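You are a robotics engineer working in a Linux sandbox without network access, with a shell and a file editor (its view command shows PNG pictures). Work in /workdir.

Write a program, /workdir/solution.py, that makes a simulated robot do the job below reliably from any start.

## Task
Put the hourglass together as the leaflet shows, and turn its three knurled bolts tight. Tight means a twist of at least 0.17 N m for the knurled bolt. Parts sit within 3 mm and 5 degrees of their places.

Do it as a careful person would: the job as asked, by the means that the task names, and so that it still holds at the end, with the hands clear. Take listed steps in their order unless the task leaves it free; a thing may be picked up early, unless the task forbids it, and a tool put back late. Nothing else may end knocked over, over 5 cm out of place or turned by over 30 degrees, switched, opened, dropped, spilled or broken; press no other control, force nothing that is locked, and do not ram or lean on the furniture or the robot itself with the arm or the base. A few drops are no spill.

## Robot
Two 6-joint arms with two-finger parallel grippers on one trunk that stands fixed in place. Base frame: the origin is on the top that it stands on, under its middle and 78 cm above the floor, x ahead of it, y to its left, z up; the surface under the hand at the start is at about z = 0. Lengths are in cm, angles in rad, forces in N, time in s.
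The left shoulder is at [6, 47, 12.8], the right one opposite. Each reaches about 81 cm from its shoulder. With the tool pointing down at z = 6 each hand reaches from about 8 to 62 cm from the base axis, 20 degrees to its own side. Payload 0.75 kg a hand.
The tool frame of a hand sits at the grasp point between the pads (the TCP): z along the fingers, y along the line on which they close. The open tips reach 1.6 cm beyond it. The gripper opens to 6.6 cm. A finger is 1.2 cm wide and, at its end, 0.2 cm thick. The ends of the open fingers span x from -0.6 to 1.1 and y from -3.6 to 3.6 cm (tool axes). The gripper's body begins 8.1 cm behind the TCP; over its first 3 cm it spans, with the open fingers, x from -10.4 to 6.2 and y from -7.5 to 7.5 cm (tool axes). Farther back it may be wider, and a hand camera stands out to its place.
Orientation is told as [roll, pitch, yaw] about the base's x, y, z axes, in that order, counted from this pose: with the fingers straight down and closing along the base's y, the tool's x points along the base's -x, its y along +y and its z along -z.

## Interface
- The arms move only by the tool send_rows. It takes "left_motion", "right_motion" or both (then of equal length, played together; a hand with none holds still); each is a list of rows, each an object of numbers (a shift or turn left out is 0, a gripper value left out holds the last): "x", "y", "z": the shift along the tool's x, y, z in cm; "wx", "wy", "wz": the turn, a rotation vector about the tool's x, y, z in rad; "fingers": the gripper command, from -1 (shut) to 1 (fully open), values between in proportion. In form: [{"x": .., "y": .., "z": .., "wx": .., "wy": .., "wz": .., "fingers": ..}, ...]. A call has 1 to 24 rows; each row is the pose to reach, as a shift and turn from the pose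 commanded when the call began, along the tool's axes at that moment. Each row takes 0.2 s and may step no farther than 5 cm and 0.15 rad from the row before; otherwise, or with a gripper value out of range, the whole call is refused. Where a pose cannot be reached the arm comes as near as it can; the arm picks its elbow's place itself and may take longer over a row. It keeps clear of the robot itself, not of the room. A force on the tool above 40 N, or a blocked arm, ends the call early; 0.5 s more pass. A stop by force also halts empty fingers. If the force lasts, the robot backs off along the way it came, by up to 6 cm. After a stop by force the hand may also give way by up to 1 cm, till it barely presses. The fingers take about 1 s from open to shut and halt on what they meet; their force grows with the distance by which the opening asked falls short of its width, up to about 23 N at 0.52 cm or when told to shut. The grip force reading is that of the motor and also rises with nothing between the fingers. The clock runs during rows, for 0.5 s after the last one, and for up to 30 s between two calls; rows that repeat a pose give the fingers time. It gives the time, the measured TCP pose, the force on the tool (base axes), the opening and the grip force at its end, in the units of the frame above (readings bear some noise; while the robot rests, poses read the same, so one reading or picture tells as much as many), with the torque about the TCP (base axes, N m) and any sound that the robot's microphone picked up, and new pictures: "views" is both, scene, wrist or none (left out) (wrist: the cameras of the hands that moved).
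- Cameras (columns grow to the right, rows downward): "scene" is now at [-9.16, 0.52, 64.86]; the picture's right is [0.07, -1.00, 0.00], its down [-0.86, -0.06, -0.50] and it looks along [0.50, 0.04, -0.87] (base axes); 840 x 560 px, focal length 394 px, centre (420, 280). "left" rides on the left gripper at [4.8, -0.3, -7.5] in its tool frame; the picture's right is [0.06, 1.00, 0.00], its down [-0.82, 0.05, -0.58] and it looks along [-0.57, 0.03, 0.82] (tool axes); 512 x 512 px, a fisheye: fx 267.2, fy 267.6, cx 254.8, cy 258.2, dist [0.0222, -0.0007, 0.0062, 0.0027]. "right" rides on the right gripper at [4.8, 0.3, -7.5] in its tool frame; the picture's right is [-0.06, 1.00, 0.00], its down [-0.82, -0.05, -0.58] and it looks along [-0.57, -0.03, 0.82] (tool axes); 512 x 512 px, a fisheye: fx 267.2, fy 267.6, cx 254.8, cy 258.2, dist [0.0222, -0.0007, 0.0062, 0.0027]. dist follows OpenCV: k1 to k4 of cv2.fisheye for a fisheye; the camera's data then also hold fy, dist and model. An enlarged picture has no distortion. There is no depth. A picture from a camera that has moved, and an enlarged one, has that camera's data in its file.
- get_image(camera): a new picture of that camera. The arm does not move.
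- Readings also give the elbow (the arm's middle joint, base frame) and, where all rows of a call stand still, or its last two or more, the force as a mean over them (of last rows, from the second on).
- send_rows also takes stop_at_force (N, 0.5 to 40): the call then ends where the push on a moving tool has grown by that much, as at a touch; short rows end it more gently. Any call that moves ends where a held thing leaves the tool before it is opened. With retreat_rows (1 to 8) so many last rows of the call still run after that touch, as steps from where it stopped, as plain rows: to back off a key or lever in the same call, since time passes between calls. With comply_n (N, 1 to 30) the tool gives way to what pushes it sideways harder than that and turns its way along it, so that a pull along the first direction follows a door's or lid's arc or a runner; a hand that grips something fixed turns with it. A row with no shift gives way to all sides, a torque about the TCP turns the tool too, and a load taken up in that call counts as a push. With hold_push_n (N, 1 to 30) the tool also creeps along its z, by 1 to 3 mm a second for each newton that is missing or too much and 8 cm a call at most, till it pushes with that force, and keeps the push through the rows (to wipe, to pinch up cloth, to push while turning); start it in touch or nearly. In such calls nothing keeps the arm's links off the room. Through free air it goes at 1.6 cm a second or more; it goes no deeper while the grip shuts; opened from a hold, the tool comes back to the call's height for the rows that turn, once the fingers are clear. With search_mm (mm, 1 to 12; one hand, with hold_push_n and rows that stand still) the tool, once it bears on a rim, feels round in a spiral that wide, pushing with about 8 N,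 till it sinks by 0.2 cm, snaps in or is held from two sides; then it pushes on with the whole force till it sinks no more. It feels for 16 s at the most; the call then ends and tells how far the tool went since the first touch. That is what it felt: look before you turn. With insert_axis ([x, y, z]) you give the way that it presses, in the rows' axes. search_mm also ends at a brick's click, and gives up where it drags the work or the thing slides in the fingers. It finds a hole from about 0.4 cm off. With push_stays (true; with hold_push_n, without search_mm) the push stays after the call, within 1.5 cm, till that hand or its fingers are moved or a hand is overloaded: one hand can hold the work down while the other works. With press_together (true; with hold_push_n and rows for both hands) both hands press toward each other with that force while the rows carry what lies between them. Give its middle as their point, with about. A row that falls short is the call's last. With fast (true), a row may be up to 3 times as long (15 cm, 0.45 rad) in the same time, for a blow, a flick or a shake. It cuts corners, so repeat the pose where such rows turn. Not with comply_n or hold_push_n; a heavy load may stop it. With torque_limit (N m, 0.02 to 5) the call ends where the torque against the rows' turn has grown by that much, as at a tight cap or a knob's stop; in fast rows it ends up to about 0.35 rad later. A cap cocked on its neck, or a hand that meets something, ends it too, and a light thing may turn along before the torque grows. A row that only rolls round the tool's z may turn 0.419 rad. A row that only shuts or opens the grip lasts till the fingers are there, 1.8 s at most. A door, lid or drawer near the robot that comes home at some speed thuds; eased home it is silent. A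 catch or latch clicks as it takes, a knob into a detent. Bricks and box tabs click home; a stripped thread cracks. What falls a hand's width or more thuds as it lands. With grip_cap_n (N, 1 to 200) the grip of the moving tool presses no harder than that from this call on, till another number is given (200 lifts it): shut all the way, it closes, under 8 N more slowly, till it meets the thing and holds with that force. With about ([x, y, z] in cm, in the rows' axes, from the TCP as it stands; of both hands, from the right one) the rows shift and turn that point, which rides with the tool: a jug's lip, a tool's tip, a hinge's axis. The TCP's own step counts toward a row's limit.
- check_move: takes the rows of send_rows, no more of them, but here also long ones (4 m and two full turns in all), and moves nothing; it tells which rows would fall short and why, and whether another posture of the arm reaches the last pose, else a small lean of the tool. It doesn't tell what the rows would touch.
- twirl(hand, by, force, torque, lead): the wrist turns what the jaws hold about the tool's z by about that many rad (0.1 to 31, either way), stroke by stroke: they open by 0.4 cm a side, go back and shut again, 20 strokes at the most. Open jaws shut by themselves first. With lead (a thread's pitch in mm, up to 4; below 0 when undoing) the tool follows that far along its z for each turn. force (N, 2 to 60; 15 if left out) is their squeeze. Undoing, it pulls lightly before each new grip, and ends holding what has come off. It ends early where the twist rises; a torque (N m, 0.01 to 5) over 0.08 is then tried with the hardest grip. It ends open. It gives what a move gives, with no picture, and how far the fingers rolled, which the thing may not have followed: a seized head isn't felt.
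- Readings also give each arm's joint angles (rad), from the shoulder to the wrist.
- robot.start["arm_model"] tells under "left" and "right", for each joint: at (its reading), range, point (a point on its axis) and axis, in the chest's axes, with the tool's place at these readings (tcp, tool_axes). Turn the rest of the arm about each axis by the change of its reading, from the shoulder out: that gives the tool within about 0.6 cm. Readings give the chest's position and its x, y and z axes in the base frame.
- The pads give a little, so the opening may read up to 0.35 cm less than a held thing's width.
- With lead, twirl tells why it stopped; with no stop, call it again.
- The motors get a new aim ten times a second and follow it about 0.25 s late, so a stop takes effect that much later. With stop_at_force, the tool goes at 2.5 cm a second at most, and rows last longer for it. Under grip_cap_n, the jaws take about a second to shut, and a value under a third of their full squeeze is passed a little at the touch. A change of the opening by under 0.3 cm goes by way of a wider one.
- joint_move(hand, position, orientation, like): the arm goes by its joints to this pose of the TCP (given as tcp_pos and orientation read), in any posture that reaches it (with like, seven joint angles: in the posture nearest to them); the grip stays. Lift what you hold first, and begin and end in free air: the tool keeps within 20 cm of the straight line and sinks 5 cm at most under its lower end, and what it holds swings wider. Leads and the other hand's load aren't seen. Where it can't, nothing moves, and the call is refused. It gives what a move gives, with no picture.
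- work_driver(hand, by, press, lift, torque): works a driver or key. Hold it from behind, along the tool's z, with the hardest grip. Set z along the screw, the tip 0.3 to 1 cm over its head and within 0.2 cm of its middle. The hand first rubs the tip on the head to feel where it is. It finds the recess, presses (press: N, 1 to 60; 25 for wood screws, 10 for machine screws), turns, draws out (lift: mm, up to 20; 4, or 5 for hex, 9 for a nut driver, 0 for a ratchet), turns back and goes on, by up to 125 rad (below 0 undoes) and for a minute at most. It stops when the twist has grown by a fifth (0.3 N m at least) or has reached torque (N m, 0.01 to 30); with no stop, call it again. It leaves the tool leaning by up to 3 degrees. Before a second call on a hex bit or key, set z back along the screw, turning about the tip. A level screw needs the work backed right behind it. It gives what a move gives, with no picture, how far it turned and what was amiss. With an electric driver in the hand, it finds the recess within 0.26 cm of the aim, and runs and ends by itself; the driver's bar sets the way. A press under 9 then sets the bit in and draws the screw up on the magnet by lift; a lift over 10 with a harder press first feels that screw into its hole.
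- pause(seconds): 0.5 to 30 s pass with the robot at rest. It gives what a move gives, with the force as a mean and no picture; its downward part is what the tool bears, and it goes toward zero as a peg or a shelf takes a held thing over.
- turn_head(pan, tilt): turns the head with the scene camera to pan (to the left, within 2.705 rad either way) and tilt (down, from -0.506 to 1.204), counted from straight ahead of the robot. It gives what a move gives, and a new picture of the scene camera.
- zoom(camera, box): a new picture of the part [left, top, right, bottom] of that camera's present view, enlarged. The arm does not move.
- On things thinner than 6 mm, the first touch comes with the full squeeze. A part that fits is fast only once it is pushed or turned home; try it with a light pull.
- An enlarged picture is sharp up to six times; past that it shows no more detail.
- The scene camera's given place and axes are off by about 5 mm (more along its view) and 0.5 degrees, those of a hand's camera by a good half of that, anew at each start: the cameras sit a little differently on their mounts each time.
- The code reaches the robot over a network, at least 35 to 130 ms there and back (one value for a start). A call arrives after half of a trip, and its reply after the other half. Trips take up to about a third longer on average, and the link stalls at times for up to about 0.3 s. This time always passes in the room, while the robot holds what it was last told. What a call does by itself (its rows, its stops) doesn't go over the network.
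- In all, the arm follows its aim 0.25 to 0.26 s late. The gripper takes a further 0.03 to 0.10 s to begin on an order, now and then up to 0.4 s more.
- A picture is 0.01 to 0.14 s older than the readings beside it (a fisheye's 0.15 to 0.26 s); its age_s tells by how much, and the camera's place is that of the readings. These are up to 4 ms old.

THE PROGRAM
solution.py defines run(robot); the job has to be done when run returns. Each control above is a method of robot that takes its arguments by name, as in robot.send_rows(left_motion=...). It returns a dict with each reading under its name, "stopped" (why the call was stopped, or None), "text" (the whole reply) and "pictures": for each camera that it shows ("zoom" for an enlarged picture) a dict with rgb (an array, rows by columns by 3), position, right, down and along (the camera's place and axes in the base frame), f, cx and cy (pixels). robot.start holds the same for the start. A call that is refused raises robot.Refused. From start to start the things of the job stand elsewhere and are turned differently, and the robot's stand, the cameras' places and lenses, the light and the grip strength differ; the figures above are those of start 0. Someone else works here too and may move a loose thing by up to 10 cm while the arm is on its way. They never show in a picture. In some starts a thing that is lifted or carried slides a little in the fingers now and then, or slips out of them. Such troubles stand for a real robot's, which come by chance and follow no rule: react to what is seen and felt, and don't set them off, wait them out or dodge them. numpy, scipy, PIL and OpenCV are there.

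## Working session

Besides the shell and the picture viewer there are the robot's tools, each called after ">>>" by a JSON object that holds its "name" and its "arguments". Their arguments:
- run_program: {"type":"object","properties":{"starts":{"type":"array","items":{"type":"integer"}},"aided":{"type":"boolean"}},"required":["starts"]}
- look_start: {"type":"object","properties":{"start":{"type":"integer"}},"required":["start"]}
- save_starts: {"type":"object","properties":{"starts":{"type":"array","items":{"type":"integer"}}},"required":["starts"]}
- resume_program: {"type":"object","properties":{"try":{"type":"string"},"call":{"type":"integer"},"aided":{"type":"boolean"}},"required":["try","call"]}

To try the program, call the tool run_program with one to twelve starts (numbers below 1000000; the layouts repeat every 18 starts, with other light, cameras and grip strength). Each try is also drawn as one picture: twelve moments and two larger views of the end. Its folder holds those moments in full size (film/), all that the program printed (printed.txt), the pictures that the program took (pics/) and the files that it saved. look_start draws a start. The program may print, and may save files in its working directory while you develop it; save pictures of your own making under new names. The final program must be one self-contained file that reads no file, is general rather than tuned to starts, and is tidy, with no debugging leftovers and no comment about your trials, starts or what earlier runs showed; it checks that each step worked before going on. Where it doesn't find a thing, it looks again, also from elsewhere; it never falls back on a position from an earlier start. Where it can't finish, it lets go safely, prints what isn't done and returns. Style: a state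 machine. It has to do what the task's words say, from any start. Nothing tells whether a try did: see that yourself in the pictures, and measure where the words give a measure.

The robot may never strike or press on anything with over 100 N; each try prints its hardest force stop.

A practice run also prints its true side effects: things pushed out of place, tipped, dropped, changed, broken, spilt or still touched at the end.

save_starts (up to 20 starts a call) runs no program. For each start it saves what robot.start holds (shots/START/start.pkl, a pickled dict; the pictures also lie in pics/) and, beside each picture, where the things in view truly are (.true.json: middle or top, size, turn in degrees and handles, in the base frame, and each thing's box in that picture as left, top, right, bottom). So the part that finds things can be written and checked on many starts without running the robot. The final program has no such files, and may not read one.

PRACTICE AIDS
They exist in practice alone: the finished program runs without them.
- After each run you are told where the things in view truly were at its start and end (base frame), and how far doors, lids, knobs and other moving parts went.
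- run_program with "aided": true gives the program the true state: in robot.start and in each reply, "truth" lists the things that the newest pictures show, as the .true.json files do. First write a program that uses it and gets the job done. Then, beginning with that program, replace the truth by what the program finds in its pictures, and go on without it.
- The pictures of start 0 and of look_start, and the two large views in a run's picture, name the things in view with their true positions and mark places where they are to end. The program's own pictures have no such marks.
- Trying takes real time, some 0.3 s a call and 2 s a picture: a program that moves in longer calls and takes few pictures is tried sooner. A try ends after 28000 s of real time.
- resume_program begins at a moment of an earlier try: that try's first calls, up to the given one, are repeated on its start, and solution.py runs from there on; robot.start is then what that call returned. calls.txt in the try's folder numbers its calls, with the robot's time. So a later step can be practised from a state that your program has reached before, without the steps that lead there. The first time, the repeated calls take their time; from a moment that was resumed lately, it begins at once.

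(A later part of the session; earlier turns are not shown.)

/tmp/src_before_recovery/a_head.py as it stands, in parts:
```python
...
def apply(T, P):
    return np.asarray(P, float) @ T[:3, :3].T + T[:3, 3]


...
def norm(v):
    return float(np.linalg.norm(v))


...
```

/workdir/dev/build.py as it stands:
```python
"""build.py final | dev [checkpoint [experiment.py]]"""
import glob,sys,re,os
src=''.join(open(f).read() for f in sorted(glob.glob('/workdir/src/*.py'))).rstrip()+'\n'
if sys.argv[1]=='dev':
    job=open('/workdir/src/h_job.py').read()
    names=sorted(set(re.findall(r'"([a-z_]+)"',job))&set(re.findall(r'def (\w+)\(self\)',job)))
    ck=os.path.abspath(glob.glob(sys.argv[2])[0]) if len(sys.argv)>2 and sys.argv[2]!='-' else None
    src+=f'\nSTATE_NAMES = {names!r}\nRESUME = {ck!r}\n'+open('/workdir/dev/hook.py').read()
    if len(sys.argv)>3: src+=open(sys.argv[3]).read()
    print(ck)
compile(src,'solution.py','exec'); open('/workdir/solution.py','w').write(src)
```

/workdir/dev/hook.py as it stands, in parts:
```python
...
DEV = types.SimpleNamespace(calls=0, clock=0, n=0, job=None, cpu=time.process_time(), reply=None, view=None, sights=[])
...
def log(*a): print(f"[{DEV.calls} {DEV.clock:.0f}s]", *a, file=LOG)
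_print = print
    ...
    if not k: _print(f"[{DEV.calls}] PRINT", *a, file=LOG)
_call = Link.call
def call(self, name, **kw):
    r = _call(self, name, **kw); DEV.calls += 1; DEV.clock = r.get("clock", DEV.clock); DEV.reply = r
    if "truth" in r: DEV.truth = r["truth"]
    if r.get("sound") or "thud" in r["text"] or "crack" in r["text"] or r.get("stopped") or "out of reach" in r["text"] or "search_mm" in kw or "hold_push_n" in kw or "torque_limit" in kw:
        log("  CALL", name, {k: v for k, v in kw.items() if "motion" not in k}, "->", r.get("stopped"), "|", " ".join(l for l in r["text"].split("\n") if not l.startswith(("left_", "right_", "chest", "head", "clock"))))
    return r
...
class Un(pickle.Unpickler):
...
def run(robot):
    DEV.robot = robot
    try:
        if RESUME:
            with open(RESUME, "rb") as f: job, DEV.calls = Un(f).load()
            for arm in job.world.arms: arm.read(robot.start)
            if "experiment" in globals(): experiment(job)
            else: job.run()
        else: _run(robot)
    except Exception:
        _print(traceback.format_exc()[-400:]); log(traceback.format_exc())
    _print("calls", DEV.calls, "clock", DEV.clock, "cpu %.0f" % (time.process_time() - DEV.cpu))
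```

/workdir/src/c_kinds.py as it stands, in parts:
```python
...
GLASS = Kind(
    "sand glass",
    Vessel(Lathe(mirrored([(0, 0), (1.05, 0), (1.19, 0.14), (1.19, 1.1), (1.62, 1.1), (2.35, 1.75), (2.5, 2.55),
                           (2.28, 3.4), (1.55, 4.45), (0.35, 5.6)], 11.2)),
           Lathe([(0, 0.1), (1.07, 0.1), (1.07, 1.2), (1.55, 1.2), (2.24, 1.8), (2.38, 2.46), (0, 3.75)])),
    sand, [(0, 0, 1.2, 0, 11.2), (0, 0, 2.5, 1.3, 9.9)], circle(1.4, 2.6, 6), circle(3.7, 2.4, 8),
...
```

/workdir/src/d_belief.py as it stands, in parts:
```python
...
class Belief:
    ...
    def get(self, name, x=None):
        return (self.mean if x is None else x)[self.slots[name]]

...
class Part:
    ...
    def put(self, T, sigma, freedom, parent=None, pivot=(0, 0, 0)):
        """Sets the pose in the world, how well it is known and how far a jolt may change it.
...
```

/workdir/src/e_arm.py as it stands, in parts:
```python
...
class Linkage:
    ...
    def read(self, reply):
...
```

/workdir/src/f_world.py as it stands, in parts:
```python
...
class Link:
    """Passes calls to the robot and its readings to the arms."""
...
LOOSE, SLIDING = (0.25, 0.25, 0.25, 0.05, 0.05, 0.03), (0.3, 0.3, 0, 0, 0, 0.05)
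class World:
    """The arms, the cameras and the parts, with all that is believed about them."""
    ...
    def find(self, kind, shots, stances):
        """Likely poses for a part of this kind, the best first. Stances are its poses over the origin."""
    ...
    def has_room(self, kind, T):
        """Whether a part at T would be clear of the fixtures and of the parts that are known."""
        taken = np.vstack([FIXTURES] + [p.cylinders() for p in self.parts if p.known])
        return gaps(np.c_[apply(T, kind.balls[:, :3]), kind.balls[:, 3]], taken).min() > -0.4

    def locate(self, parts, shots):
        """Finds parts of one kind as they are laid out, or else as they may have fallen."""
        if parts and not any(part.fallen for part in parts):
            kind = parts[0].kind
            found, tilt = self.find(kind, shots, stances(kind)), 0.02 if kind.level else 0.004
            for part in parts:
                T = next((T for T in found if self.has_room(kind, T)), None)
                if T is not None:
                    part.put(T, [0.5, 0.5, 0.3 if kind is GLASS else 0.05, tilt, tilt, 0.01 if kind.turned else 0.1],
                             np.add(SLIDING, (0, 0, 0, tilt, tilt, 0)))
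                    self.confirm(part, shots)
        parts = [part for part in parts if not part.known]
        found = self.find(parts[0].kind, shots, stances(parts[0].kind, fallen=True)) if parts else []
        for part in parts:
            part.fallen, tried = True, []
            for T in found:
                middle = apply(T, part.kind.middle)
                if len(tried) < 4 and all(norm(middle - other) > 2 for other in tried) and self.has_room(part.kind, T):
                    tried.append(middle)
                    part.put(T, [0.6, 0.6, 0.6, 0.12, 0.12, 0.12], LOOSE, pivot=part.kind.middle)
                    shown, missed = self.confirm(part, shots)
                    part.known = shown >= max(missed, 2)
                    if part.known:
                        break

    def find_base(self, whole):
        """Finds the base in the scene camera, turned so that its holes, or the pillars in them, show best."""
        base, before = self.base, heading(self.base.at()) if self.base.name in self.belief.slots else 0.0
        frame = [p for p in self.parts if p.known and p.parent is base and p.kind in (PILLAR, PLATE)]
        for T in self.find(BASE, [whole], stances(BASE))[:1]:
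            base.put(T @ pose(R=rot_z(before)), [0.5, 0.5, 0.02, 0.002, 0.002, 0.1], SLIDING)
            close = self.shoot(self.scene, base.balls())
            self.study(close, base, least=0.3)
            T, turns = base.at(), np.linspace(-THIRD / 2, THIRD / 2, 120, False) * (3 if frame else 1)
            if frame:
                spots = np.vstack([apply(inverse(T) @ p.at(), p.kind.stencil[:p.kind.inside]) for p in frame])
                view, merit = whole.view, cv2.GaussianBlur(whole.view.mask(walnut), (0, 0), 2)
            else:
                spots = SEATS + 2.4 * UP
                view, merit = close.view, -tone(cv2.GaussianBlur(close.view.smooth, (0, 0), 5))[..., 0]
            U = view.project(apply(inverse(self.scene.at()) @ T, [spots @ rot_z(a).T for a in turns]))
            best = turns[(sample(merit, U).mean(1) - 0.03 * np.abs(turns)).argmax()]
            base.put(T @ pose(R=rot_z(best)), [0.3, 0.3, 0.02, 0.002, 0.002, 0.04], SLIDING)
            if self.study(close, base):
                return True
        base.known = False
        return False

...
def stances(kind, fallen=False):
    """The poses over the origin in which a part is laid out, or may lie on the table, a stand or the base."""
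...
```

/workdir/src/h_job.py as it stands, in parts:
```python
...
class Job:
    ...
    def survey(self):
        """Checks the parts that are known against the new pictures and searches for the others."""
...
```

```bash
cd /workdir; python3 - <<'E'
W='src/f_world.py'
s=open(W).read(); i=s.index('    def locate'); j=s.index('    def find_base')
s=s[:i]+'''    def locate(self, parts, shots):
        """Finds parts of one kind as they are laid out, or else as they may have fallen."""
        for fallen in (False, True)[any(part.fallen for part in parts):]:
            missing, tried = [part for part in parts if not part.known], []
            for T in self.find(parts[0].kind, shots, stances(parts[0].kind, fallen)) if missing else []:
                middle = apply(T, parts[0].kind.middle)
                if (missing and len(tried) < len(parts) + 4 and all(norm(middle - other) > 2 for other in tried)
                        and self.has_room(parts[0].kind, T)):
                    tried.append(middle)
                    missing = missing[self.try_at(missing[0], T, shots, fallen):]

    def try_at(self, part, T, shots, fallen):
        """Puts a part at about T, and keeps it there if the pictures bear that out."""
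        kind = part.kind
        if fallen:
            part.put(T, [0.6, 0.6, 0.6, 0.12, 0.12, 0.12], LOOSE, pivot=kind.middle)
        else:
            tilt = 0.02 if kind.level else 0.004
            part.put(T, [0.5, 0.5, 0.3 if kind is GLASS else 0.05, tilt, tilt, 0.01 if kind.turned else 0.1],
                     np.add(SLIDING, (0, 0, 0, tilt, tilt, 0)))
        shown, missed = self.confirm(part, shots)
        part.known = shown >= max(missed, 2) if fallen else shown > 0 or missed < 3
        part.fallen |= fallen and part.known
        return part.known

'''+s[j:]
open(W,'w').write(s)
E
cat dev/dv.py; cat > dev/t_survey.py <<'E'
"""offline: run survey on survey checkpoints; usage: t_survey.py ck..."""
import sys,glob,os,re,time,json
os.makedirs('/tmp/w',exist_ok=True)
files=[os.path.abspath(f) for f in sys.argv[1:]]
src=''.join(open(f).read() for f in sorted(glob.glob('/workdir/src/*.py')))
src+='\nSTATE_NAMES=[]\nRESUME=None\n'+open('/workdir/dev/hook.py').read()
os.chdir('/tmp/w'); exec(src)
class R: 
    class Refused(Exception): pass
DEV.robot=R()
_confirm=World.confirm
def confirm(self,part,shots):
    r=_confirm(self,part,shots); V.append((part.name,part.middle().round(1),r)); return r
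World.confirm=confirm
for f in files:
    job,n=Un(open(f,'rb')).load(); V=[]; t=time.process_time(); job.survey()
    _print(f[-40:], 'cpu %.1f'%(time.process_time()-t))
    _print('   '+'; '.join(f"{a[:6]}{a[-1]} {b} {c[0]}/{c[1]}" for a,b,c in V), 'unknown:',[p.name for p in job.world.parts if not p.known])
E
python3 dev/t_survey.py runs/022_start*/ck/00*_survey.pkl runs/022_start5/ck/0745_survey.pkl
```

```text
import sys,glob,pickle,os,time,json
sys.path.insert(0,'/workdir/dev'); from mont import mont
for f in sorted(glob.glob('/workdir/src/*.py')): exec(compile(open(f).read(),f,'exec'))
np.set_printoptions(precision=3,suppress=True,linewidth=170)
exec(open('/workdir/dev/draw.py').read())
rkdir/runs/022_start1/ck/0029_survey.pkl cpu 6.6
   top pl1 [45.3 -3.5  0.6] 5/0; pillar1 [27.1 19.6  8.2] 4/1; pillar2 [39.1 18.1  8.2] 5/0; pillar3 [33.1 18.9  8.2] 5/0; knurle1 [ 26.7 -16.9   8.5] 5/0; knurle2 [ 14.8 -15.5   8.5] 5/0; knurle3 [ 20.8 -16.2   8.5] 5/0; sand g1 [18.4 30.5  5.6] 4/0; cork r1 [17.2 11.8  0.8] 5/0; cork r2 [36.2 31.3  0.8] 5/0 unknown: []
rkdir/runs/022_start2/ck/0033_survey.pkl cpu 5.1
   top pl1 [44.2 -8.9  0.6] 5/0; pillar1 [26.7 17.7  8.1] 5/0; pillar2 [38.7 16.9  8.2] 5/0; pillar3 [32.6 17.4  8.1] 5/0; knurle1 [ 36.7 -21.9   8.5] 4/1; knurle2 [ 31.3 -24.5   8.6] 5/0; knurle3 [ 25.9 -27.    8.5] 5/0; sand g1 [8.3 9.1 5.6] 5/0; cork r1 [16.9  3.6  0.8] 5/0; cork r2 [22.9 34.6  0.8] 5/0 unknown: []
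rkdir/runs/022_start3/ck/0032_survey.pkl cpu 6.7
   top pl1 [44.9 -4.1  0.6] 5/0; pillar1 [27.8 14.6  8.2] 4/1; pillar2 [33.8 15.   8.2] 5/0; pillar3 [39.8 15.5  8.1] 5/0; knurle1 [ 40.  -22.8   8.5] 4/1; knurle2 [ 28.9 -25.1   8.5] 5/0; knurle3 [ 34.5 -24.    8.5] 5/0; sand g1 [15.5  6.4  5.7] 5/0; cork r1 [ 14.8 -10.3   0.9] 5/0; cork r2 [42.4 26.5  0.9] 4/1 unknown: []
rkdir/runs/022_start5/ck/0032_survey.pkl cpu 4.9
   top pl1 [ 46.8 -18.7   0.6] 5/0; pillar1 [35.5 22.1  8.2] 5/0; pillar2 [23.5 19.6  8.2] 5/0; pillar3 [29.5 20.9  8.2] 4/1; knurle1 [ 26.6 -17.    8.5] 5/0; knurle2 [ 14.8 -19.2   8.6] 5/0; knurle3 [ 20.8 -18.1   8.5] 5/0; sand g1 [26.8 12.7  6.1] 5/0; cork r1 [11.3 33.4  0.9] 5/0; cork r2 [34.8 35.2  0.8] 5/0 unknown: []
rkdir/runs/022_start7/ck/0032_survey.pkl cpu 6.6
   top pl1 [40.8 -2.5  0.6] 5/0; pillar1 [17.2 17.   8.2] 5/0; pillar2 [29.2 17.6  8.2] 5/0; pillar3 [23.1 17.2  8.2] 5/0; knurle1 [ 29.8 -18.2   8.5] 3/2; knurle2 [ 23.9 -19.6   8.5] 5/0; knurle3 [ 18.  -20.9   8.5] 5/0; sand g1 [20.2 36.7  5.5] 5/0; cork r1 [49.8 21.6  0.9] 5/0; cork r2 [36.9 26.2  0.8] 5/0 unknown: []
rkdir/runs/022_start5/ck/0745_survey.pkl cpu 25.5
   top pl1 [22.5  0.7 14.8] 0/5; pillar1 [24.8 -3.4  8.3] 0/5; pillar2 [24.9  4.6  8.3] 0/5; pillar3 [17.9  0.7  8.4] 2/3; knurle1 [24.8 -3.5  9.7] 0/5; knurle2 [25.   4.6  9. ] 0/5; knurle3 [17.9  0.7  9.5] 1/4; sand g1 [22.6  0.6  8. ] 4/1; cork r1 [22.6  0.6 13.3] 0/5; cork r2 [22.5  0.6  2.6] 0/0; top pl1 [ 57.6 -15.    4.6] 0/5; pillar1 [18.4  2.4  8.6] 4/1; pillar2 [22.7 -4.   9. ] 2/3; pillar2 [26.3  3.2  7.6] 4/1; knurle1 [23.  -4.  10.4] 1/4; cork r1 [ 25.3 -27.4   0.8] 0/5; cork r1 [ 57.6 -27.3   0.8] 1/4 unknown: ['top plate 1', 'knurled bolt 1', 'knurled bolt 2']
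```

```bash
cd /workdir; python3 - <<'E'
def sub(f,a,b,n=1):
    s=open(f).read(); assert s.count(a)>=1,(f,a); assert n==0 or s.count(a)==n,(f,a,s.count(a)); open(f,'w').write(s.replace(a,b))
sub('src/f_world.py','part.known = shown >= max(missed, 2) if fallen else shown > 0 or missed < 3','part.known = shown >= max(missed, 2 * fallen)')
sub('dev/hook.py','''    if "truth" in r: DEV.truth = r["truth"]
''','''    if "truth" in r: DEV.truth = r["truth"]; newpos(self)
''')
sub('dev/hook.py','''_call = Link.call
''','''DEV.places = {}
def newpos(link):
    for t in DEV.truth if isinstance(DEV.truth, list) else DEV.truth.get("things", []):
        if "centre" not in t: continue
        c = np.array(t["centre"], float); known = DEV.places.setdefault(t["name"], [])
        held = any(a.load is not None and a.load.kind.name.split()[-1] in t["name"] and norm(a.load.middle() - c) < 3 for a in link.arms)
        if not held and all(norm(c - k) > 0.8 for k in known):
            known.append(c)
            if DEV.calls > 30: log("  NEWPOS", t["name"], c, "yaw", t.get("yaw"), "tilt", t.get("tilt"))
_call = Link.call
''')
sub('dev/hook.py','''"cpu %.0f" % (time.process_time() - DEV.cpu))
''','''"cpu %.0f" % (time.process_time() - DEV.cpu), "MB", __import__("resource").getrusage(0).ru_maxrss // 1024)
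''') if 0 else None
s=open('dev/hook.py').read()
s=s.replace('''_print("calls", DEV.calls, "clock", DEV.clock, "cpu %.0f" % (time.process_time() - DEV.cpu))''','''_print("calls", DEV.calls, "cpu %.0f" % (time.process_time() - DEV.cpu), "MB", __import__("resource").getrusage(0).ru_maxrss // 1024)''')
open('dev/hook.py','w').write(s)
E
python3 dev/build.py dev; python3 dev/t_survey.py runs/022_start1/ck/0176_survey.pkl
```

```text
None
rkdir/runs/022_start1/ck/0176_survey.pkl cpu 4.3
   top pl1 [45.2 -3.5  0.6] 5/0; pillar1 [27.2 19.5  8.2] 4/1; pillar2 [39.2 17.9  8.2] 5/0; pillar3 [33.2 18.7  8.2] 5/0; knurle1 [ 26.7 -16.9   8.5] 5/0; knurle2 [ 20.7 -16.2   8.5] 5/0; knurle3 [ 14.8 -15.5   8.5] 5/0; sand g1 [29.7 -1.2  8. ] 5/0; cork r1 [29.7 -1.2  2.6] 0/0; cork r2 [29.6 -1.2 13.3] 5/0 unknown: []
```

>>> {"name": "run_program", "arguments": {"starts": [1,3,4,6,8,9,10,12,13], "aided": true}}

```text
start 1: the program ran to its end; ended at 1382 s after 884 calls; force stops 0; side effects: none; picture: runs/023_start1/film.png
truly, at the start (base frame, cm): hourglass base middle [29.4, -1.1, 1.3], turned -89.0 degrees; dark cork ring middle [35.7, 31.3, 0.9], turned 4.0 degrees; dark cork ring middle [17.0, 11.8, 0.9], turned 17.0 degrees; sand glass middle [17.9, 30.4, 5.6], turned 133.0 degrees; walnut pillar middle [26.8, 19.5, 8.2], turned -97.0 degrees; walnut pillar middle [32.7, 18.8, 8.2], turned -97.0 degrees; walnut pillar middle [38.7, 18.1, 8.2], turned -97.0 degrees; three-armed top plate middle [46.2, -3.3, 0.6], turned -93.0 degrees; knurled bolt middle [14.7, -15.5, 8.5], turned -96.0 degrees; knurled bolt middle [20.7, -16.2, 8.5], turned -96.0 degrees; knurled bolt middle [26.6, -16.8, 8.5], turned -96.0 degrees; peg board middle [32.3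, 14.8, 2.0], turned -97.0 degrees; bolt block middle [20.5, -16.0, 2.0], turned -96.0 degrees; rolled green yoga mat middle [52.5, -33.8, 6.1], its own corners [[83.0, -30.7, 5.6], [22.0, -30.7, 5.5], [22.0, -45.2, 6.1], [83.0, -45.2, 6.2]], 11% lying open; leaflet middle [66.8, 0.7, 13.3], turned -96.0 degrees
truly, at the end (base frame, cm): hourglass base middle [29.2, -1.1, 1.3], turned -89.0 degrees; dark cork ring middle [29.2, -1.2, 13.3], turned -27.0 degrees; dark cork ring middle [29.2, -1.2, 2.6], turned 31.0 degrees; sand glass middle [29.2, -1.2, 8.0], turned -150.0 degrees; walnut pillar middle [26.8, 2.8, 8.4], turned -96.0 degrees; walnut pillar middle [27.0, -5.1, 8.4], turned -165.0 degrees; walnut pillar middle [33.8, -1.0, 8.4], turned -64.0 degrees; three-armed top plate middle [30.4, -1.0, 14.8], turned -89.0 degrees; knurled bolt middle [33.8, -1.0, 9.1], turned -84.0 degrees; knurled bolt middle [26.8, 2.8, 9.1], turned -54.0 degrees; knurled bolt middle [27.0, -5.2, 9.1], turned -71.0 degrees; rolled green yoga mat middle [52.5, -33.8, 6.1], its own corners [[83.0, -30.7, 5.6], [22.0, -30.7, 5.5], [22.0, -45.2, 6.1], [83.0, -45.2, 6.2]], 11% lying open; bolt block middle [20.5, -16.1, 2.0], turned -96.0 degrees; flaxseed eye pillow middle [27.6, -57.5, 1.2]; peg board middle [32.1, 14.9, 2.0], turned -96.0 degrees; cork yoga block middle [47.0, -60.0, 3.8], turned -2.0 degrees
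setback at the sand glass: the fingers did not close on the sand glass
done; the bolts took 0.31, 0.28, 0.34 N m
calls 884 cpu 134 MB 187

start 3: the program ran to its end; ended at 1279 s after 858 calls; force stops 0; side effects: none; picture: runs/023_start3/film.png
truly, at the start (base frame, cm): hourglass base middle [29.7, -6.3, 1.3], turned -83.0 degrees; dark cork ring middle [14.8, -10.3, 0.9], turned 142.0 degrees; dark cork ring middle [42.9, 26.1, 0.9], turned -87.0 degrees; sand glass middle [15.8, 6.2, 5.6], turned 14.0 degrees; walnut pillar middle [28.2, 14.4, 8.2], turned -86.0 degrees; walnut pillar middle [34.1, 14.8, 8.2], turned -86.0 degrees; walnut pillar middle [40.1, 15.2, 8.2], turned -86.0 degrees; three-armed top plate middle [45.4, -5.5, 0.6], turned -172.0 degrees; knurled bolt middle [28.6, -25.2, 8.5], turned -78.0 degrees; knurled bolt middle [34.5, -23.9, 8.5], turned -78.0 degrees; knurled bolt middle [40.4, -22.7, 8.5], turned -78.0 degrees; bolt block middle [34.3, -23.9, 2.0], turned -78.0 degrees; peg board middle [34.4, 10.8, 2.0], turned -86.0 degrees; rolled green yoga mat middle [52.5, -38.8, 6.1], its own corners [[83.0, -35.7, 5.6], [22.0, -35.7, 5.5], [22.0, -50.2, 6.1], [83.0, -50.2, 6.2]], 11% lying open; leaflet middle [67.9, -7.4, 13.3], turned -83.0 degrees
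truly, at the end (base frame, cm): hourglass base middle [26.7, -9.0, 1.3], turned -105.0 degrees; dark cork ring middle [26.7, -9.0, 2.6], turned 98.0 degrees; dark cork ring middle [26.7, -9.0, 13.3], turned -148.0 degrees; sand glass middle [26.7, -9.0, 8.0], turned -30.0 degrees; walnut pillar middle [31.1, -10.2, 8.4], turned -159.0 degrees; walnut pillar middle [25.5, -4.6, 8.4], turned -102.0 degrees; walnut pillar middle [23.5, -12.3, 8.4], turned -180.0 degrees; three-armed top plate middle [25.9, -9.8, 14.8], turned 135.0 degrees; knurled bolt middle [25.4, -4.6, 9.1], turned -49.0 degrees; knurled bolt middle [23.4, -12.3, 9.1], turned -63.0 degrees; knurled bolt middle [31.1, -10.2, 9.1], turned -57.0 degrees; bolt block middle [34.3, -23.9, 2.0], turned -78.0 degrees; rolled green yoga mat middle [52.5, -38.8, 6.1], its own corners [[83.0, -35.7, 5.6], [22.0, -35.7, 5.5], [22.0, -50.2, 6.1], [83.0, -50.2, 6.2]], 11% lying open; flaxseed eye pillow middle [27.6, -62.5, 1.2]; peg board middle [34.4, 10.8, 2.0], turned -86.0 degrees; hand towel middle [54.1, 47.0, 0.3], its own corners [[29.7, 61.5, 0.4], [29.5, 33.8, 0.4], [77.7, 33.1, 0.4], [77.9, 60.7, 0.3]], 100% lying open
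done; the bolts took 0.28, 0.27, 0.27 N m
calls 858 cpu 125 MB 189

start 4: the program ran to its end; ended at 1495 s after 1022 calls; force stops 0; side effects: none; picture: runs/023_start4/film.png
truly, at the start (base frame, cm): hourglass base middle [28.0, -2.4, 1.3], turned -93.0 degrees; dark cork ring middle [7.4, 13.1, 0.9], turned 78.0 degrees; dark cork ring middle [25.6, 32.8, 0.9], turned -46.0 degrees; sand glass middle [41.2, 35.2, 5.6], turned 1.0 degrees; walnut pillar middle [29.3, 23.1, 8.2], turned -128.0 degrees; walnut pillar middle [34.0, 19.5, 8.2], turned -128.0 degrees; walnut pillar middle [38.8, 15.8, 8.2], turned -128.0 degrees; three-armed top plate middle [43.3, -12.1, 0.6], turned 100.0 degrees; knurled bolt middle [15.1, -19.1, 8.5], turned -80.0 degrees; knurled bolt middle [21.0, -18.0, 8.5], turned -80.0 degrees; knurled bolt middle [26.9, -17.0, 8.5], turned -80.0 degrees; bolt block middle [20.9, -18.0, 2.0], turned -80.0 degrees; peg board middle [31.6, 16.3, 2.0], turned -128.0 degrees; rolled green yoga mat middle [52.5, -33.8, 6.1], its own corners [[83.0, -30.7, 5.6], [22.0, -30.7, 5.5], [22.0, -45.2, 6.1], [83.0, -45.2, 6.2]], 11% lying open; leaflet middle [66.7, 1.4, 13.3], turned -92.0 degrees; hand towel middle [54.1, 52.0, 0.3], its own corners [[29.7, 66.5, 0.4], [29.5, 38.8, 0.4], [77.7, 38.1, 0.4], [77.9, 65.7, 0.3]], 100% lying open
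truly, at the end (base frame, cm): hourglass base middle [27.7, -2.4, 1.3], turned -102.0 degrees; dark cork ring middle [27.7, -2.4, 2.6], turned 90.0 degrees; dark cork ring middle [27.7, -2.5, 13.3], turned 18.0 degrees; sand glass middle [27.7, -2.5, 8.0], turned -56.0 degrees; walnut pillar middle [24.6, -5.9, 8.4], turned 153.0 degrees; walnut pillar middle [26.2, 2.0, 8.4], turned -144.0 degrees; walnut pillar middle [32.2, -3.4, 8.4], turned -92.0 degrees; three-armed top plate middle [27.0, -3.3, 14.8], turned 138.0 degrees; knurled bolt middle [26.2, 2.0, 9.1], turned -79.0 degrees; knurled bolt middle [24.6, -5.8, 9.1], turned -64.0 degrees; knurled bolt middle [32.2, -3.3, 9.1], turned -30.0 degrees; bolt block middle [20.9, -18.2, 2.0], turned -79.0 degrees; rolled green yoga mat middle [52.5, -33.8, 6.1], its own corners [[83.0, -30.7, 5.6], [22.0, -30.7, 5.5], [22.0, -45.2, 6.1], [83.0, -45.2, 6.2]], 11% lying open; peg board middle [31.5, 16.3, 2.0], turned -128.0 degrees; flaxseed eye pillow middle [27.6, -57.5, 1.2]; cork yoga block middle [47.0, -60.0, 3.8], turned -2.0 degrees
done; the bolts took 0.28, 0.32, 0.28 N m
calls 1022 cpu 126 MB 184

start 6: the program ran to its end; ended at 1426 s after 921 calls; force stops 0; side effects: none; picture: runs/023_start6/film.png
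truly, at the start (base frame, cm): hourglass base middle [24.2, -5.7, 1.3], turned -177.0 degrees; dark cork ring middle [35.5, 29.2, 0.9], turned 46.0 degrees; dark cork ring middle [21.5, 15.3, 0.9], turned 116.0 degrees; sand glass middle [14.0, 25.6, 5.6], turned -44.0 degrees; walnut pillar middle [31.6, 15.0, 8.2], turned -82.0 degrees; walnut pillar middle [37.5, 15.8, 8.2], turned -82.0 degrees; walnut pillar middle [43.5, 16.7, 8.2], turned -82.0 degrees; three-armed top plate middle [44.6, -8.2, 0.6], turned -84.0 degrees; knurled bolt middle [26.3, -26.3, 8.5], turned -78.0 degrees; knurled bolt middle [32.1, -25.1, 8.5], turned -78.0 degrees; knurled bolt middle [38.0, -23.9, 8.5], turned -78.0 degrees; bolt block middle [32.0, -25.0, 2.0], turned -78.0 degrees; peg board middle [38.1, 11.9, 2.0], turned -82.0 degrees; rolled green yoga mat middle [52.5, -38.8, 6.1], its own corners [[83.0, -35.7, 5.6], [22.0, -35.7, 5.5], [22.0, -50.2, 6.1], [83.0, -50.2, 6.2]], 11% lying open; leaflet middle [68.7, -4.5, 13.3], turned -82.0 degrees
truly, at the end (base frame, cm): hourglass base middle [23.8, -5.5, 1.3], turned 180.0 degrees; dark cork ring middle [23.8, -5.6, 13.3], turned 62.0 degrees; dark cork ring middle [23.8, -5.6, 2.6], turned 120.0 degrees; sand glass middle [23.8, -5.6, 8.0], turned 1.0 degrees; walnut pillar middle [27.7, -3.3, 8.4], turned -151.0 degrees; walnut pillar middle [19.8, -3.2, 8.4], turned -120.0 degrees; walnut pillar middle [23.7, -10.1, 8.4], turned -141.0 degrees; three-armed top plate middle [24.7, -5.0, 14.8], turned -61.0 degrees; knurled bolt middle [27.7, -3.2, 9.1], turned -51.0 degrees; knurled bolt middle [23.8, -10.1, 9.1], turned -33.0 degrees; knurled bolt middle [19.8, -3.2, 9.1], turned -2.0 degrees; bolt block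 middle [31.9, -25.0, 2.0], turned -78.0 degrees; rolled green yoga mat middle [52.5, -38.8, 6.1], its own corners [[83.0, -35.7, 5.6], [22.0, -35.7, 5.5], [22.0, -50.2, 6.1], [83.0, -50.2, 6.2]], 11% lying open; peg board middle [37.9, 11.9, 2.0], turned -81.0 degrees; flaxseed eye pillow middle [27.6, -62.5, 1.2]; hand towel middle [54.1, 47.0, 0.3], its own corners [[29.7, 61.5, 0.4], [29.5, 33.8, 0.4], [77.7, 33.1, 0.4], [77.9, 60.7, 0.3]], 100% lying open
setback at the bolt 3: no knurled bolt is to be seen
done; the bolts took 0.28, 0.27, 0.28 N m
calls 921 cpu 153 MB 202

start 8: the program ran to its end; ended at 1321 s after 860 calls; force stops 0; side effects: none; picture: runs/023_start8/film.png
truly, at the start (base frame, cm): hourglass base middle [28.6, -1.1, 1.3], turned -87.0 degrees; dark cork ring middle [15.6, 20.4, 0.9], turned -53.0 degrees; dark cork ring middle [30.3, 29.4, 0.9], turned 88.0 degrees; sand glass middle [16.4, -2.7, 5.6], turned -83.0 degrees; walnut pillar middle [25.4, 20.7, 8.2], turned -95.0 degrees; walnut pillar middle [31.4, 20.2, 8.2], turned -95.0 degrees; walnut pillar middle [37.4, 19.7, 8.2], turned -95.0 degrees; three-armed top plate middle [48.4, 0.5, 0.6], turned -16.0 degrees; knurled bolt middle [19.6, -17.0, 8.5], turned -78.0 degrees; knurled bolt middle [25.5, -15.7, 8.5], turned -78.0 degrees; knurled bolt middle [31.4, -14.5, 8.5], turned -78.0 degrees; bolt block middle [25.4, -15.6, 2.0], turned -78.0 degrees; peg board middle [31.1, 16.2, 2.0], turned -95.0 degrees; hand towel middle [54.1, 52.0, 0.3], its own corners [[29.7, 66.5, 0.4], [29.5, 38.8, 0.4], [77.7, 38.1, 0.4], [77.9, 65.7, 0.3]], 100% lying open; rolled green yoga mat middle [52.5, -33.8, 6.1], its own corners [[83.0, -30.7, 5.6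], [22.0, -30.7, 5.5], [22.0, -45.2, 6.1], [83.0, -45.2, 6.2]], 11% lying open; leaflet middle [68.5, 1.2, 13.3], turned -91.0 degrees
truly, at the end (base frame, cm): hourglass base middle [28.4, -0.7, 1.3], turned -99.0 degrees; dark cork ring middle [28.5, -0.7, 2.6], turned -76.0 degrees; dark cork ring middle [28.4, -0.8, 13.3], turned 151.0 degrees; sand glass middle [28.5, -0.8, 8.0], turned -108.0 degrees; walnut pillar middle [33.0, -1.4, 8.4], turned -43.0 degrees; walnut pillar middle [26.8, 3.6, 8.4], turned -116.0 degrees; walnut pillar middle [25.5, -4.3, 8.4], turned -165.0 degrees; three-armed top plate middle [28.0, 0.4, 14.8], turned 21.0 degrees; knurled bolt middle [33.0, -1.5, 9.1], turned -59.0 degrees; knurled bolt middle [26.8, 3.6, 9.1], turned -50.0 degrees; knurled bolt middle [25.5, -4.3, 9.1], turned -62.0 degrees; rolled green yoga mat middle [52.5, -33.8, 6.1], its own corners [[83.0, -30.7, 5.6], [22.0, -30.7, 5.5], [22.0, -45.2, 6.1], [83.0, -45.2, 6.2]], 11% lying open; bolt block middle [25.4, -15.7, 2.0], turned -78.0 degrees; peg board middle [31.0, 16.3, 2.0], turned -94.0 degrees; flaxseed eye pillow middle [27.6, -57.5, 1.2]; cork yoga block middle [47.0, -60.0, 3.8], turned -2.0 degrees
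done; the bolts took 0.23, 0.29, 0.24 N m
calls 860 cpu 129 MB 184

start 9: the program ran to its end; ended at 1249 s after 833 calls; force stops 0; side effects: none; picture: runs/023_start9/film.png
truly, at the start (base frame, cm): hourglass base middle [27.8, -6.1, 1.3], turned -73.0 degrees; dark cork ring middle [46.7, 2.4, 0.9], turned 106.0 degrees; dark cork ring middle [45.7, 25.0, 0.9], turned 44.0 degrees; sand glass middle [14.3, 3.3, 5.6], turned 92.0 degrees; walnut pillar middle [25.7, 14.3, 8.2], turned -83.0 degrees; walnut pillar middle [31.7, 15.0, 8.2], turned -83.0 degrees; walnut pillar middle [37.6, 15.8, 8.2], turned -83.0 degrees; three-armed top plate middle [45.4, -17.9, 0.6], turned -6.0 degrees; knurled bolt middle [22.2, -19.3, 8.5], turned -102.0 degrees; knurled bolt middle [28.0, -20.5, 8.5], turned -102.0 degrees; knurled bolt middle [33.9, -21.7, 8.5], turned -102.0 degrees; bolt block middle [27.9, -20.4, 2.0], turned -102.0 degrees; peg board middle [32.2, 11.0, 2.0], turned -83.0 degrees; rolled green yoga mat middle [52.5, -38.8, 6.1], its own corners [[83.0, -35.7, 5.6], [22.0, -35.7, 5.5], [22.0, -50.2, 6.1], [83.0, -50.2, 6.2]], 11% lying open; leaflet middle [66.2, -2.0, 13.3], turned -95.0 degrees
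truly, at the end (base frame, cm): hourglass base middle [26.6, -5.6, 1.3], turned -63.0 degrees; dark cork ring middle [26.7, -5.5, 13.3], turned 132.0 degrees; dark cork ring middle [26.7, -5.5, 2.6], turned 12.0 degrees; sand glass middle [26.7, -5.5, 8.0], turned 78.0 degrees; walnut pillar middle [30.8, -3.5, 8.4], turned -137.0 degrees; walnut pillar middle [22.8, -3.1, 8.4], turned -89.0 degrees; walnut pillar middle [26.4, -10.2, 8.4], turned -132.0 degrees; three-armed top plate middle [27.7, -5.1, 14.8], turned -63.0 degrees; knurled bolt middle [30.8, -3.5, 9.1], turned -92.0 degrees; knurled bolt middle [22.8, -3.0, 9.1], turned -53.0 degrees; knurled bolt middle [26.4, -10.2, 9.1], turned -55.0 degrees; bolt block middle [27.9, -20.4, 2.0], turned -102.0 degrees; rolled green yoga mat middle [52.5, -38.8, 6.1], its own corners [[83.0, -35.7, 5.6], [22.0, -35.7, 5.5], [22.0, -50.2, 6.1], [83.0, -50.2, 6.2]], 11% lying open; flaxseed eye pillow middle [27.6, -62.5, 1.2]; peg board middle [32.2, 11.1, 2.0], turned -83.0 degrees; hand towel middle [54.1, 47.0, 0.3], its own corners [[29.7, 61.5, 0.4], [29.5, 33.8, 0.4], [77.7, 33.1, 0.4], [77.9, 60.7, 0.3]], 100% lying open
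done; the bolts took 0.28, 0.37, 0.30 N m
calls 833 cpu 121 MB 191

start 10: the program ran to its end; ended at 1602 s after 996 calls; force stops 0; side effects: none; picture: runs/023_start10/film.png
truly, at the start (base frame, cm): hourglass base middle [24.1, -2.9, 1.3], turned 174.0 degrees; dark cork ring middle [38.9, 25.2, 0.9], turned -149.0 degrees; dark cork ring middle [45.2, 14.2, 0.9], turned 1.0 degrees; sand glass middle [16.4, 34.1, 5.6], turned -100.0 degrees; walnut pillar middle [16.9, 20.5, 8.2], turned -87.0 degrees; walnut pillar middle [22.9, 20.7, 8.2], turned -87.0 degrees; walnut pillar middle [28.9, 21.0, 8.2], turned -87.0 degrees; three-armed top plate middle [44.0, 2.6, 0.6], turned -146.0 degrees; knurled bolt middle [25.9, -15.6, 8.5], turned -95.0 degrees; knurled bolt middle [31.9, -16.0, 8.5], turned -95.0 degrees; knurled bolt middle [37.8, -16.5, 8.5], turned -95.0 degrees; bolt block middle [31.7, -15.9, 2.0], turned -95.0 degrees; peg board middle [23.1, 16.8, 2.0], turned -87.0 degrees; leaflet middle [67.8, 6.7, 13.3], turned -104.0 degrees; rolled green yoga mat middle [52.5, -33.8, 6.1], its own corners [[83.0, -30.7, 5.6], [22.0, -30.7, 5.5], [22.0, -45.2, 6.1], [83.0, -45.2, 6.2]], 11% lying open
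truly, at the end (base frame, cm): hourglass base middle [22.3, -0.6, 1.3], turned 136.0 degrees; dark cork ring middle [22.3, -0.6, 13.3], turned 179.0 degrees; dark cork ring middle [22.3, -0.7, 2.6], turned -59.0 degrees; sand glass middle [22.3, -0.7, 8.0], turned -39.0 degrees; walnut pillar middle [26.8, -1.7, 8.4], turned 165.0 degrees; walnut pillar middle [21.1, 3.8, 8.4], turned -112.0 degrees; walnut pillar middle [19.1, -3.9, 8.4], turned -166.0 degrees; three-armed top plate middle [21.5, -1.4, 14.8], turned 135.0 degrees; knurled bolt middle [26.8, -1.8, 9.1], turned -97.0 degrees; knurled bolt middle [21.1, 3.8, 9.1], turned -64.0 degrees; knurled bolt middle [19.1, -3.9, 9.1], turned -86.0 degrees; bolt block middle [31.7, -16.0, 2.0], turned -94.0 degrees; rolled green yoga mat middle [52.5, -34.0, 6.2], its own corners [[83.0, -30.8, 5.6], [22.0, -30.8, 5.5], [22.0, -45.2, 6.1], [83.0, -45.2, 6.1]], 11% lying open; peg board middle [23.0, 16.8, 2.0], turned -87.0 degrees; flaxseed eye pillow middle [27.6, -57.5, 1.2]; cork yoga block middle [47.0, -60.0, 3.8], turned -2.0 degrees
setback at the bolt 2: the right arm did not get where it was sent
setback at the bolt 2: the right arm cannot reach
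setback at the bolt 2: the bolt's head is not to be seen
done; the bolts took 0.30, 0.28, 0.28 N m
calls 996 cpu 147 MB 190

start 12: the program ran to its end; ended at 1330 s after 853 calls; force stops 0; side effects: none; picture: runs/023_start12/film.png
truly, at the start (base frame, cm): hourglass base middle [30.0, -2.0, 1.3], turned -90.0 degrees; dark cork ring middle [35.1, 33.9, 0.9], turned -5.0 degrees; dark cork ring middle [25.9, 13.3, 0.9], turned -99.0 degrees; sand glass middle [17.1, 2.6, 5.6], turned -53.0 degrees; walnut pillar middle [34.6, 18.5, 8.2], turned -91.0 degrees; walnut pillar middle [40.6, 18.4, 8.2], turned -91.0 degrees; walnut pillar middle [46.6, 18.4, 8.2], turned -91.0 degrees; three-armed top plate middle [45.7, -2.0, 0.6], turned -37.0 degrees; knurled bolt middle [15.2, -20.8, 8.5], turned -65.0 degrees; knurled bolt middle [20.6, -18.2, 8.5], turned -65.0 degrees; knurled bolt middle [26.0, -15.6, 8.5], turned -65.0 degrees; peg board middle [40.5, 14.4, 2.0], turned -91.0 degrees; bolt block middle [20.4, -18.2, 2.0], turned -65.0 degrees; rolled green yoga mat middle [52.5, -33.8, 6.1], its own corners [[83.0, -30.7, 5.6], [22.0, -30.7, 5.5], [22.0, -45.2, 6.1], [83.0, -45.2, 6.2]], 11% lying open; leaflet middle [67.0, 4.3, 13.3], turned -97.0 degrees
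truly, at the end (base frame, cm): hourglass base middle [28.8, -1.9, 1.3], turned -110.0 degrees; dark cork ring middle [28.8, -1.9, 13.3], turned -10.0 degrees; dark cork ring middle [28.8, -1.9, 2.6], turned -134.0 degrees; sand glass middle [28.9, -1.9, 8.0], turned -88.0 degrees; walnut pillar middle [33.1, -3.5, 8.4], turned -68.0 degrees; walnut pillar middle [28.1, 2.7, 8.4], turned -127.0 degrees; walnut pillar middle [25.3, -4.8, 8.4], turned 155.0 degrees; three-armed top plate middle [29.9, -2.3, 14.8], turned -110.0 degrees; knurled bolt middle [25.2, -4.8, 9.1], turned -75.0 degrees; knurled bolt middle [28.0, 2.7, 9.1], turned -61.0 degrees; knurled bolt middle [33.1, -3.5, 9.1], turned -43.0 degrees; bolt block middle [20.4, -18.2, 2.0], turned -65.0 degrees; rolled green yoga mat middle [52.5, -33.8, 6.1], its own corners [[83.0, -30.7, 5.6], [22.0, -30.7, 5.5], [22.0, -45.2, 6.1], [83.0, -45.2, 6.2]], 11% lying open; flaxseed eye pillow middle [27.6, -57.5, 1.2]; peg board middle [40.5, 14.4, 2.0], turned -91.0 degrees; cork yoga block middle [47.0, -60.0, 3.8], turned -2.0 degrees
done; the bolts took 0.30, 0.33, 0.29 N m
calls 853 cpu 122 MB 186

start 13: the program ran to its end; ended at 1324 s after 892 calls; force stops 0; side effects: none; picture: runs/023_start13/film.png
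truly, at the start (base frame, cm): hourglass base middle [29.1, -7.1, 1.3], turned -70.0 degrees; dark cork ring middle [12.7, -14.6, 0.9], turned -177.0 degrees; dark cork ring middle [15.6, 7.8, 0.9], turned -171.0 degrees; sand glass middle [32.3, 24.1, 5.6], turned -128.0 degrees; walnut pillar middle [25.3, 13.8, 8.2], turned -81.0 degrees; walnut pillar middle [31.3, 14.7, 8.2], turned -81.0 degrees; walnut pillar middle [37.2, 15.7, 8.2], turned -81.0 degrees; three-armed top plate middle [46.2, -10.3, 0.6], turned -83.0 degrees; knurled bolt middle [20.3, -22.9, 8.5], turned -78.0 degrees; knurled bolt middle [26.2, -21.6, 8.5], turned -78.0 degrees; knurled bolt middle [32.0, -20.4, 8.5], turned -78.0 degrees; bolt block middle [26.0, -21.6, 2.0], turned -78.0 degrees; peg board middle [31.9, 10.8, 2.0], turned -81.0 degrees; rolled green yoga mat middle [52.5, -38.8, 6.1], its own corners [[83.0, -35.7, 5.6], [22.0, -35.7, 5.5], [22.0, -50.2, 6.1], [83.0, -50.2, 6.2]], 11% lying open; leaflet middle [66.6, 1.8, 13.3], turned -100.0 degrees
truly, at the end (base frame, cm): hourglass base middle [27.7, -8.3, 1.3], turned -97.0 degrees; dark cork ring middle [27.7, -8.3, 2.6], turned 145.0 degrees; dark cork ring middle [27.7, -8.3, 13.3], turned 151.0 degrees; sand glass middle [27.7, -8.3, 8.0], turned -180.0 degrees; walnut pillar middle [32.2, -8.9, 8.4], turned -177.0 degrees; walnut pillar middle [25.9, -4.0, 8.4], turned -119.0 degrees; walnut pillar middle [24.8, -11.9, 8.4], turned -166.0 degrees; three-armed top plate middle [28.8, -8.5, 14.8], turned -98.0 degrees; knurled bolt middle [25.9, -4.1, 9.1], turned -89.0 degrees; knurled bolt middle [24.9, -12.0, 9.1], turned -59.0 degrees; knurled bolt middle [32.2, -8.9, 9.1], turned -54.0 degrees; bolt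 block middle [26.0, -21.6, 2.0], turned -78.0 degrees; rolled green yoga mat middle [52.5, -38.8, 6.1], its own corners [[83.0, -35.7, 5.6], [22.0, -35.7, 5.5], [22.0, -50.2, 6.1], [83.0, -50.2, 6.2]], 11% lying open; peg board middle [31.8, 10.8, 2.0], turned -80.0 degrees; flaxseed eye pillow middle [27.6, -62.5, 1.2]; hand towel middle [54.1, 47.0, 0.3], its own corners [[29.7, 61.5, 0.4], [29.5, 33.8, 0.4], [77.7, 33.1, 0.4], [77.9, 60.7, 0.3]], 100% lying open
done; the bolts took 0.30, 0.27, 0.26 N m
calls 892 cpu 137 MB 190
```

```bash
cd /workdir; cp -r src /workdir/dev/src_023; for s in 1 3 4 6 8 9 10 12 13; do echo "== $s: $(ls -l --time-style=full-iso runs/023_start$s/ov | sed -n '2p;$p' | awk '{print substr($7,1,8)}' | tr '\n' ' ') pecks $(grep -c 'STATE peck' runs/023_start$s/log.txt)"; grep -h "TROUBLE\|CALL" runs/023_start$s/log.txt | cut -c1-200; done; echo; grep -h NEWPOS runs/023_start1/log.txt | cut -c1-120 | head -30
```

```text
== 1: 02:07:56 02:55:41  pecks 1
[77 134s] TROUBLE the fingers did not close on the sand glass
== 3: 02:07:56 02:53:15  pecks 1
== 4: 02:08:33 02:58:54  pecks 8
== 6: 02:08:42 02:56:56  pecks 3
[500 744s] TROUBLE no knurled bolt is to be seen
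== 8: 02:07:54 02:53:13  pecks 0
== 9: 02:09:14 02:51:18  pecks 2
== 10: 02:08:35 03:02:44  pecks 1
[450 684s] TROUBLE the right arm did not get where it was sent
[520 811s] TROUBLE the right arm cannot reach
[815 1292s] TROUBLE the bolt's head is not to be seen
== 12: 02:07:53 02:53:33  pecks 0
== 13: 02:08:43 02:53:23  pecks 0

[64 113s]   NEWPOS dark cork ring [29.4 -1.2  2.6] yaw 32.0 tilt 0
[185 299s]   NEWPOS sand glass [29.5 -1.2  8. ] yaw -152.0 tilt 0
[236 370s]   NEWPOS dark cork ring [29.4 -1.3 13.3] yaw -29.0 tilt 0
[273 423s]   NEWPOS walnut pillar [34.1 -1.1  8.4] yaw -67.0 tilt 0
[314 478s]   NEWPOS walnut pillar [27.   2.8  8.4] yaw -98.0 tilt 0
[358 538s]   NEWPOS walnut pillar [27.2 -5.2  8.4] yaw -170.0 tilt 0
[414 617s]   NEWPOS three-armed top plate [30.7 -1.1 14.8] yaw -89.0 tilt 0
[464 700s]   NEWPOS knurled bolt [34.1 -1.   9.6] yaw -111.0 tilt 0
[507 770s]   NEWPOS knurled bolt [27.   2.9  9.6] yaw -81.0 tilt 0
[559 854s]   NEWPOS knurled bolt [27.2 -5.2  9.6] yaw -95.0 tilt 0
[742 1147s]   NEWPOS knurled bolt [26.8  2.3  9.1] yaw 76.0 tilt 0
```

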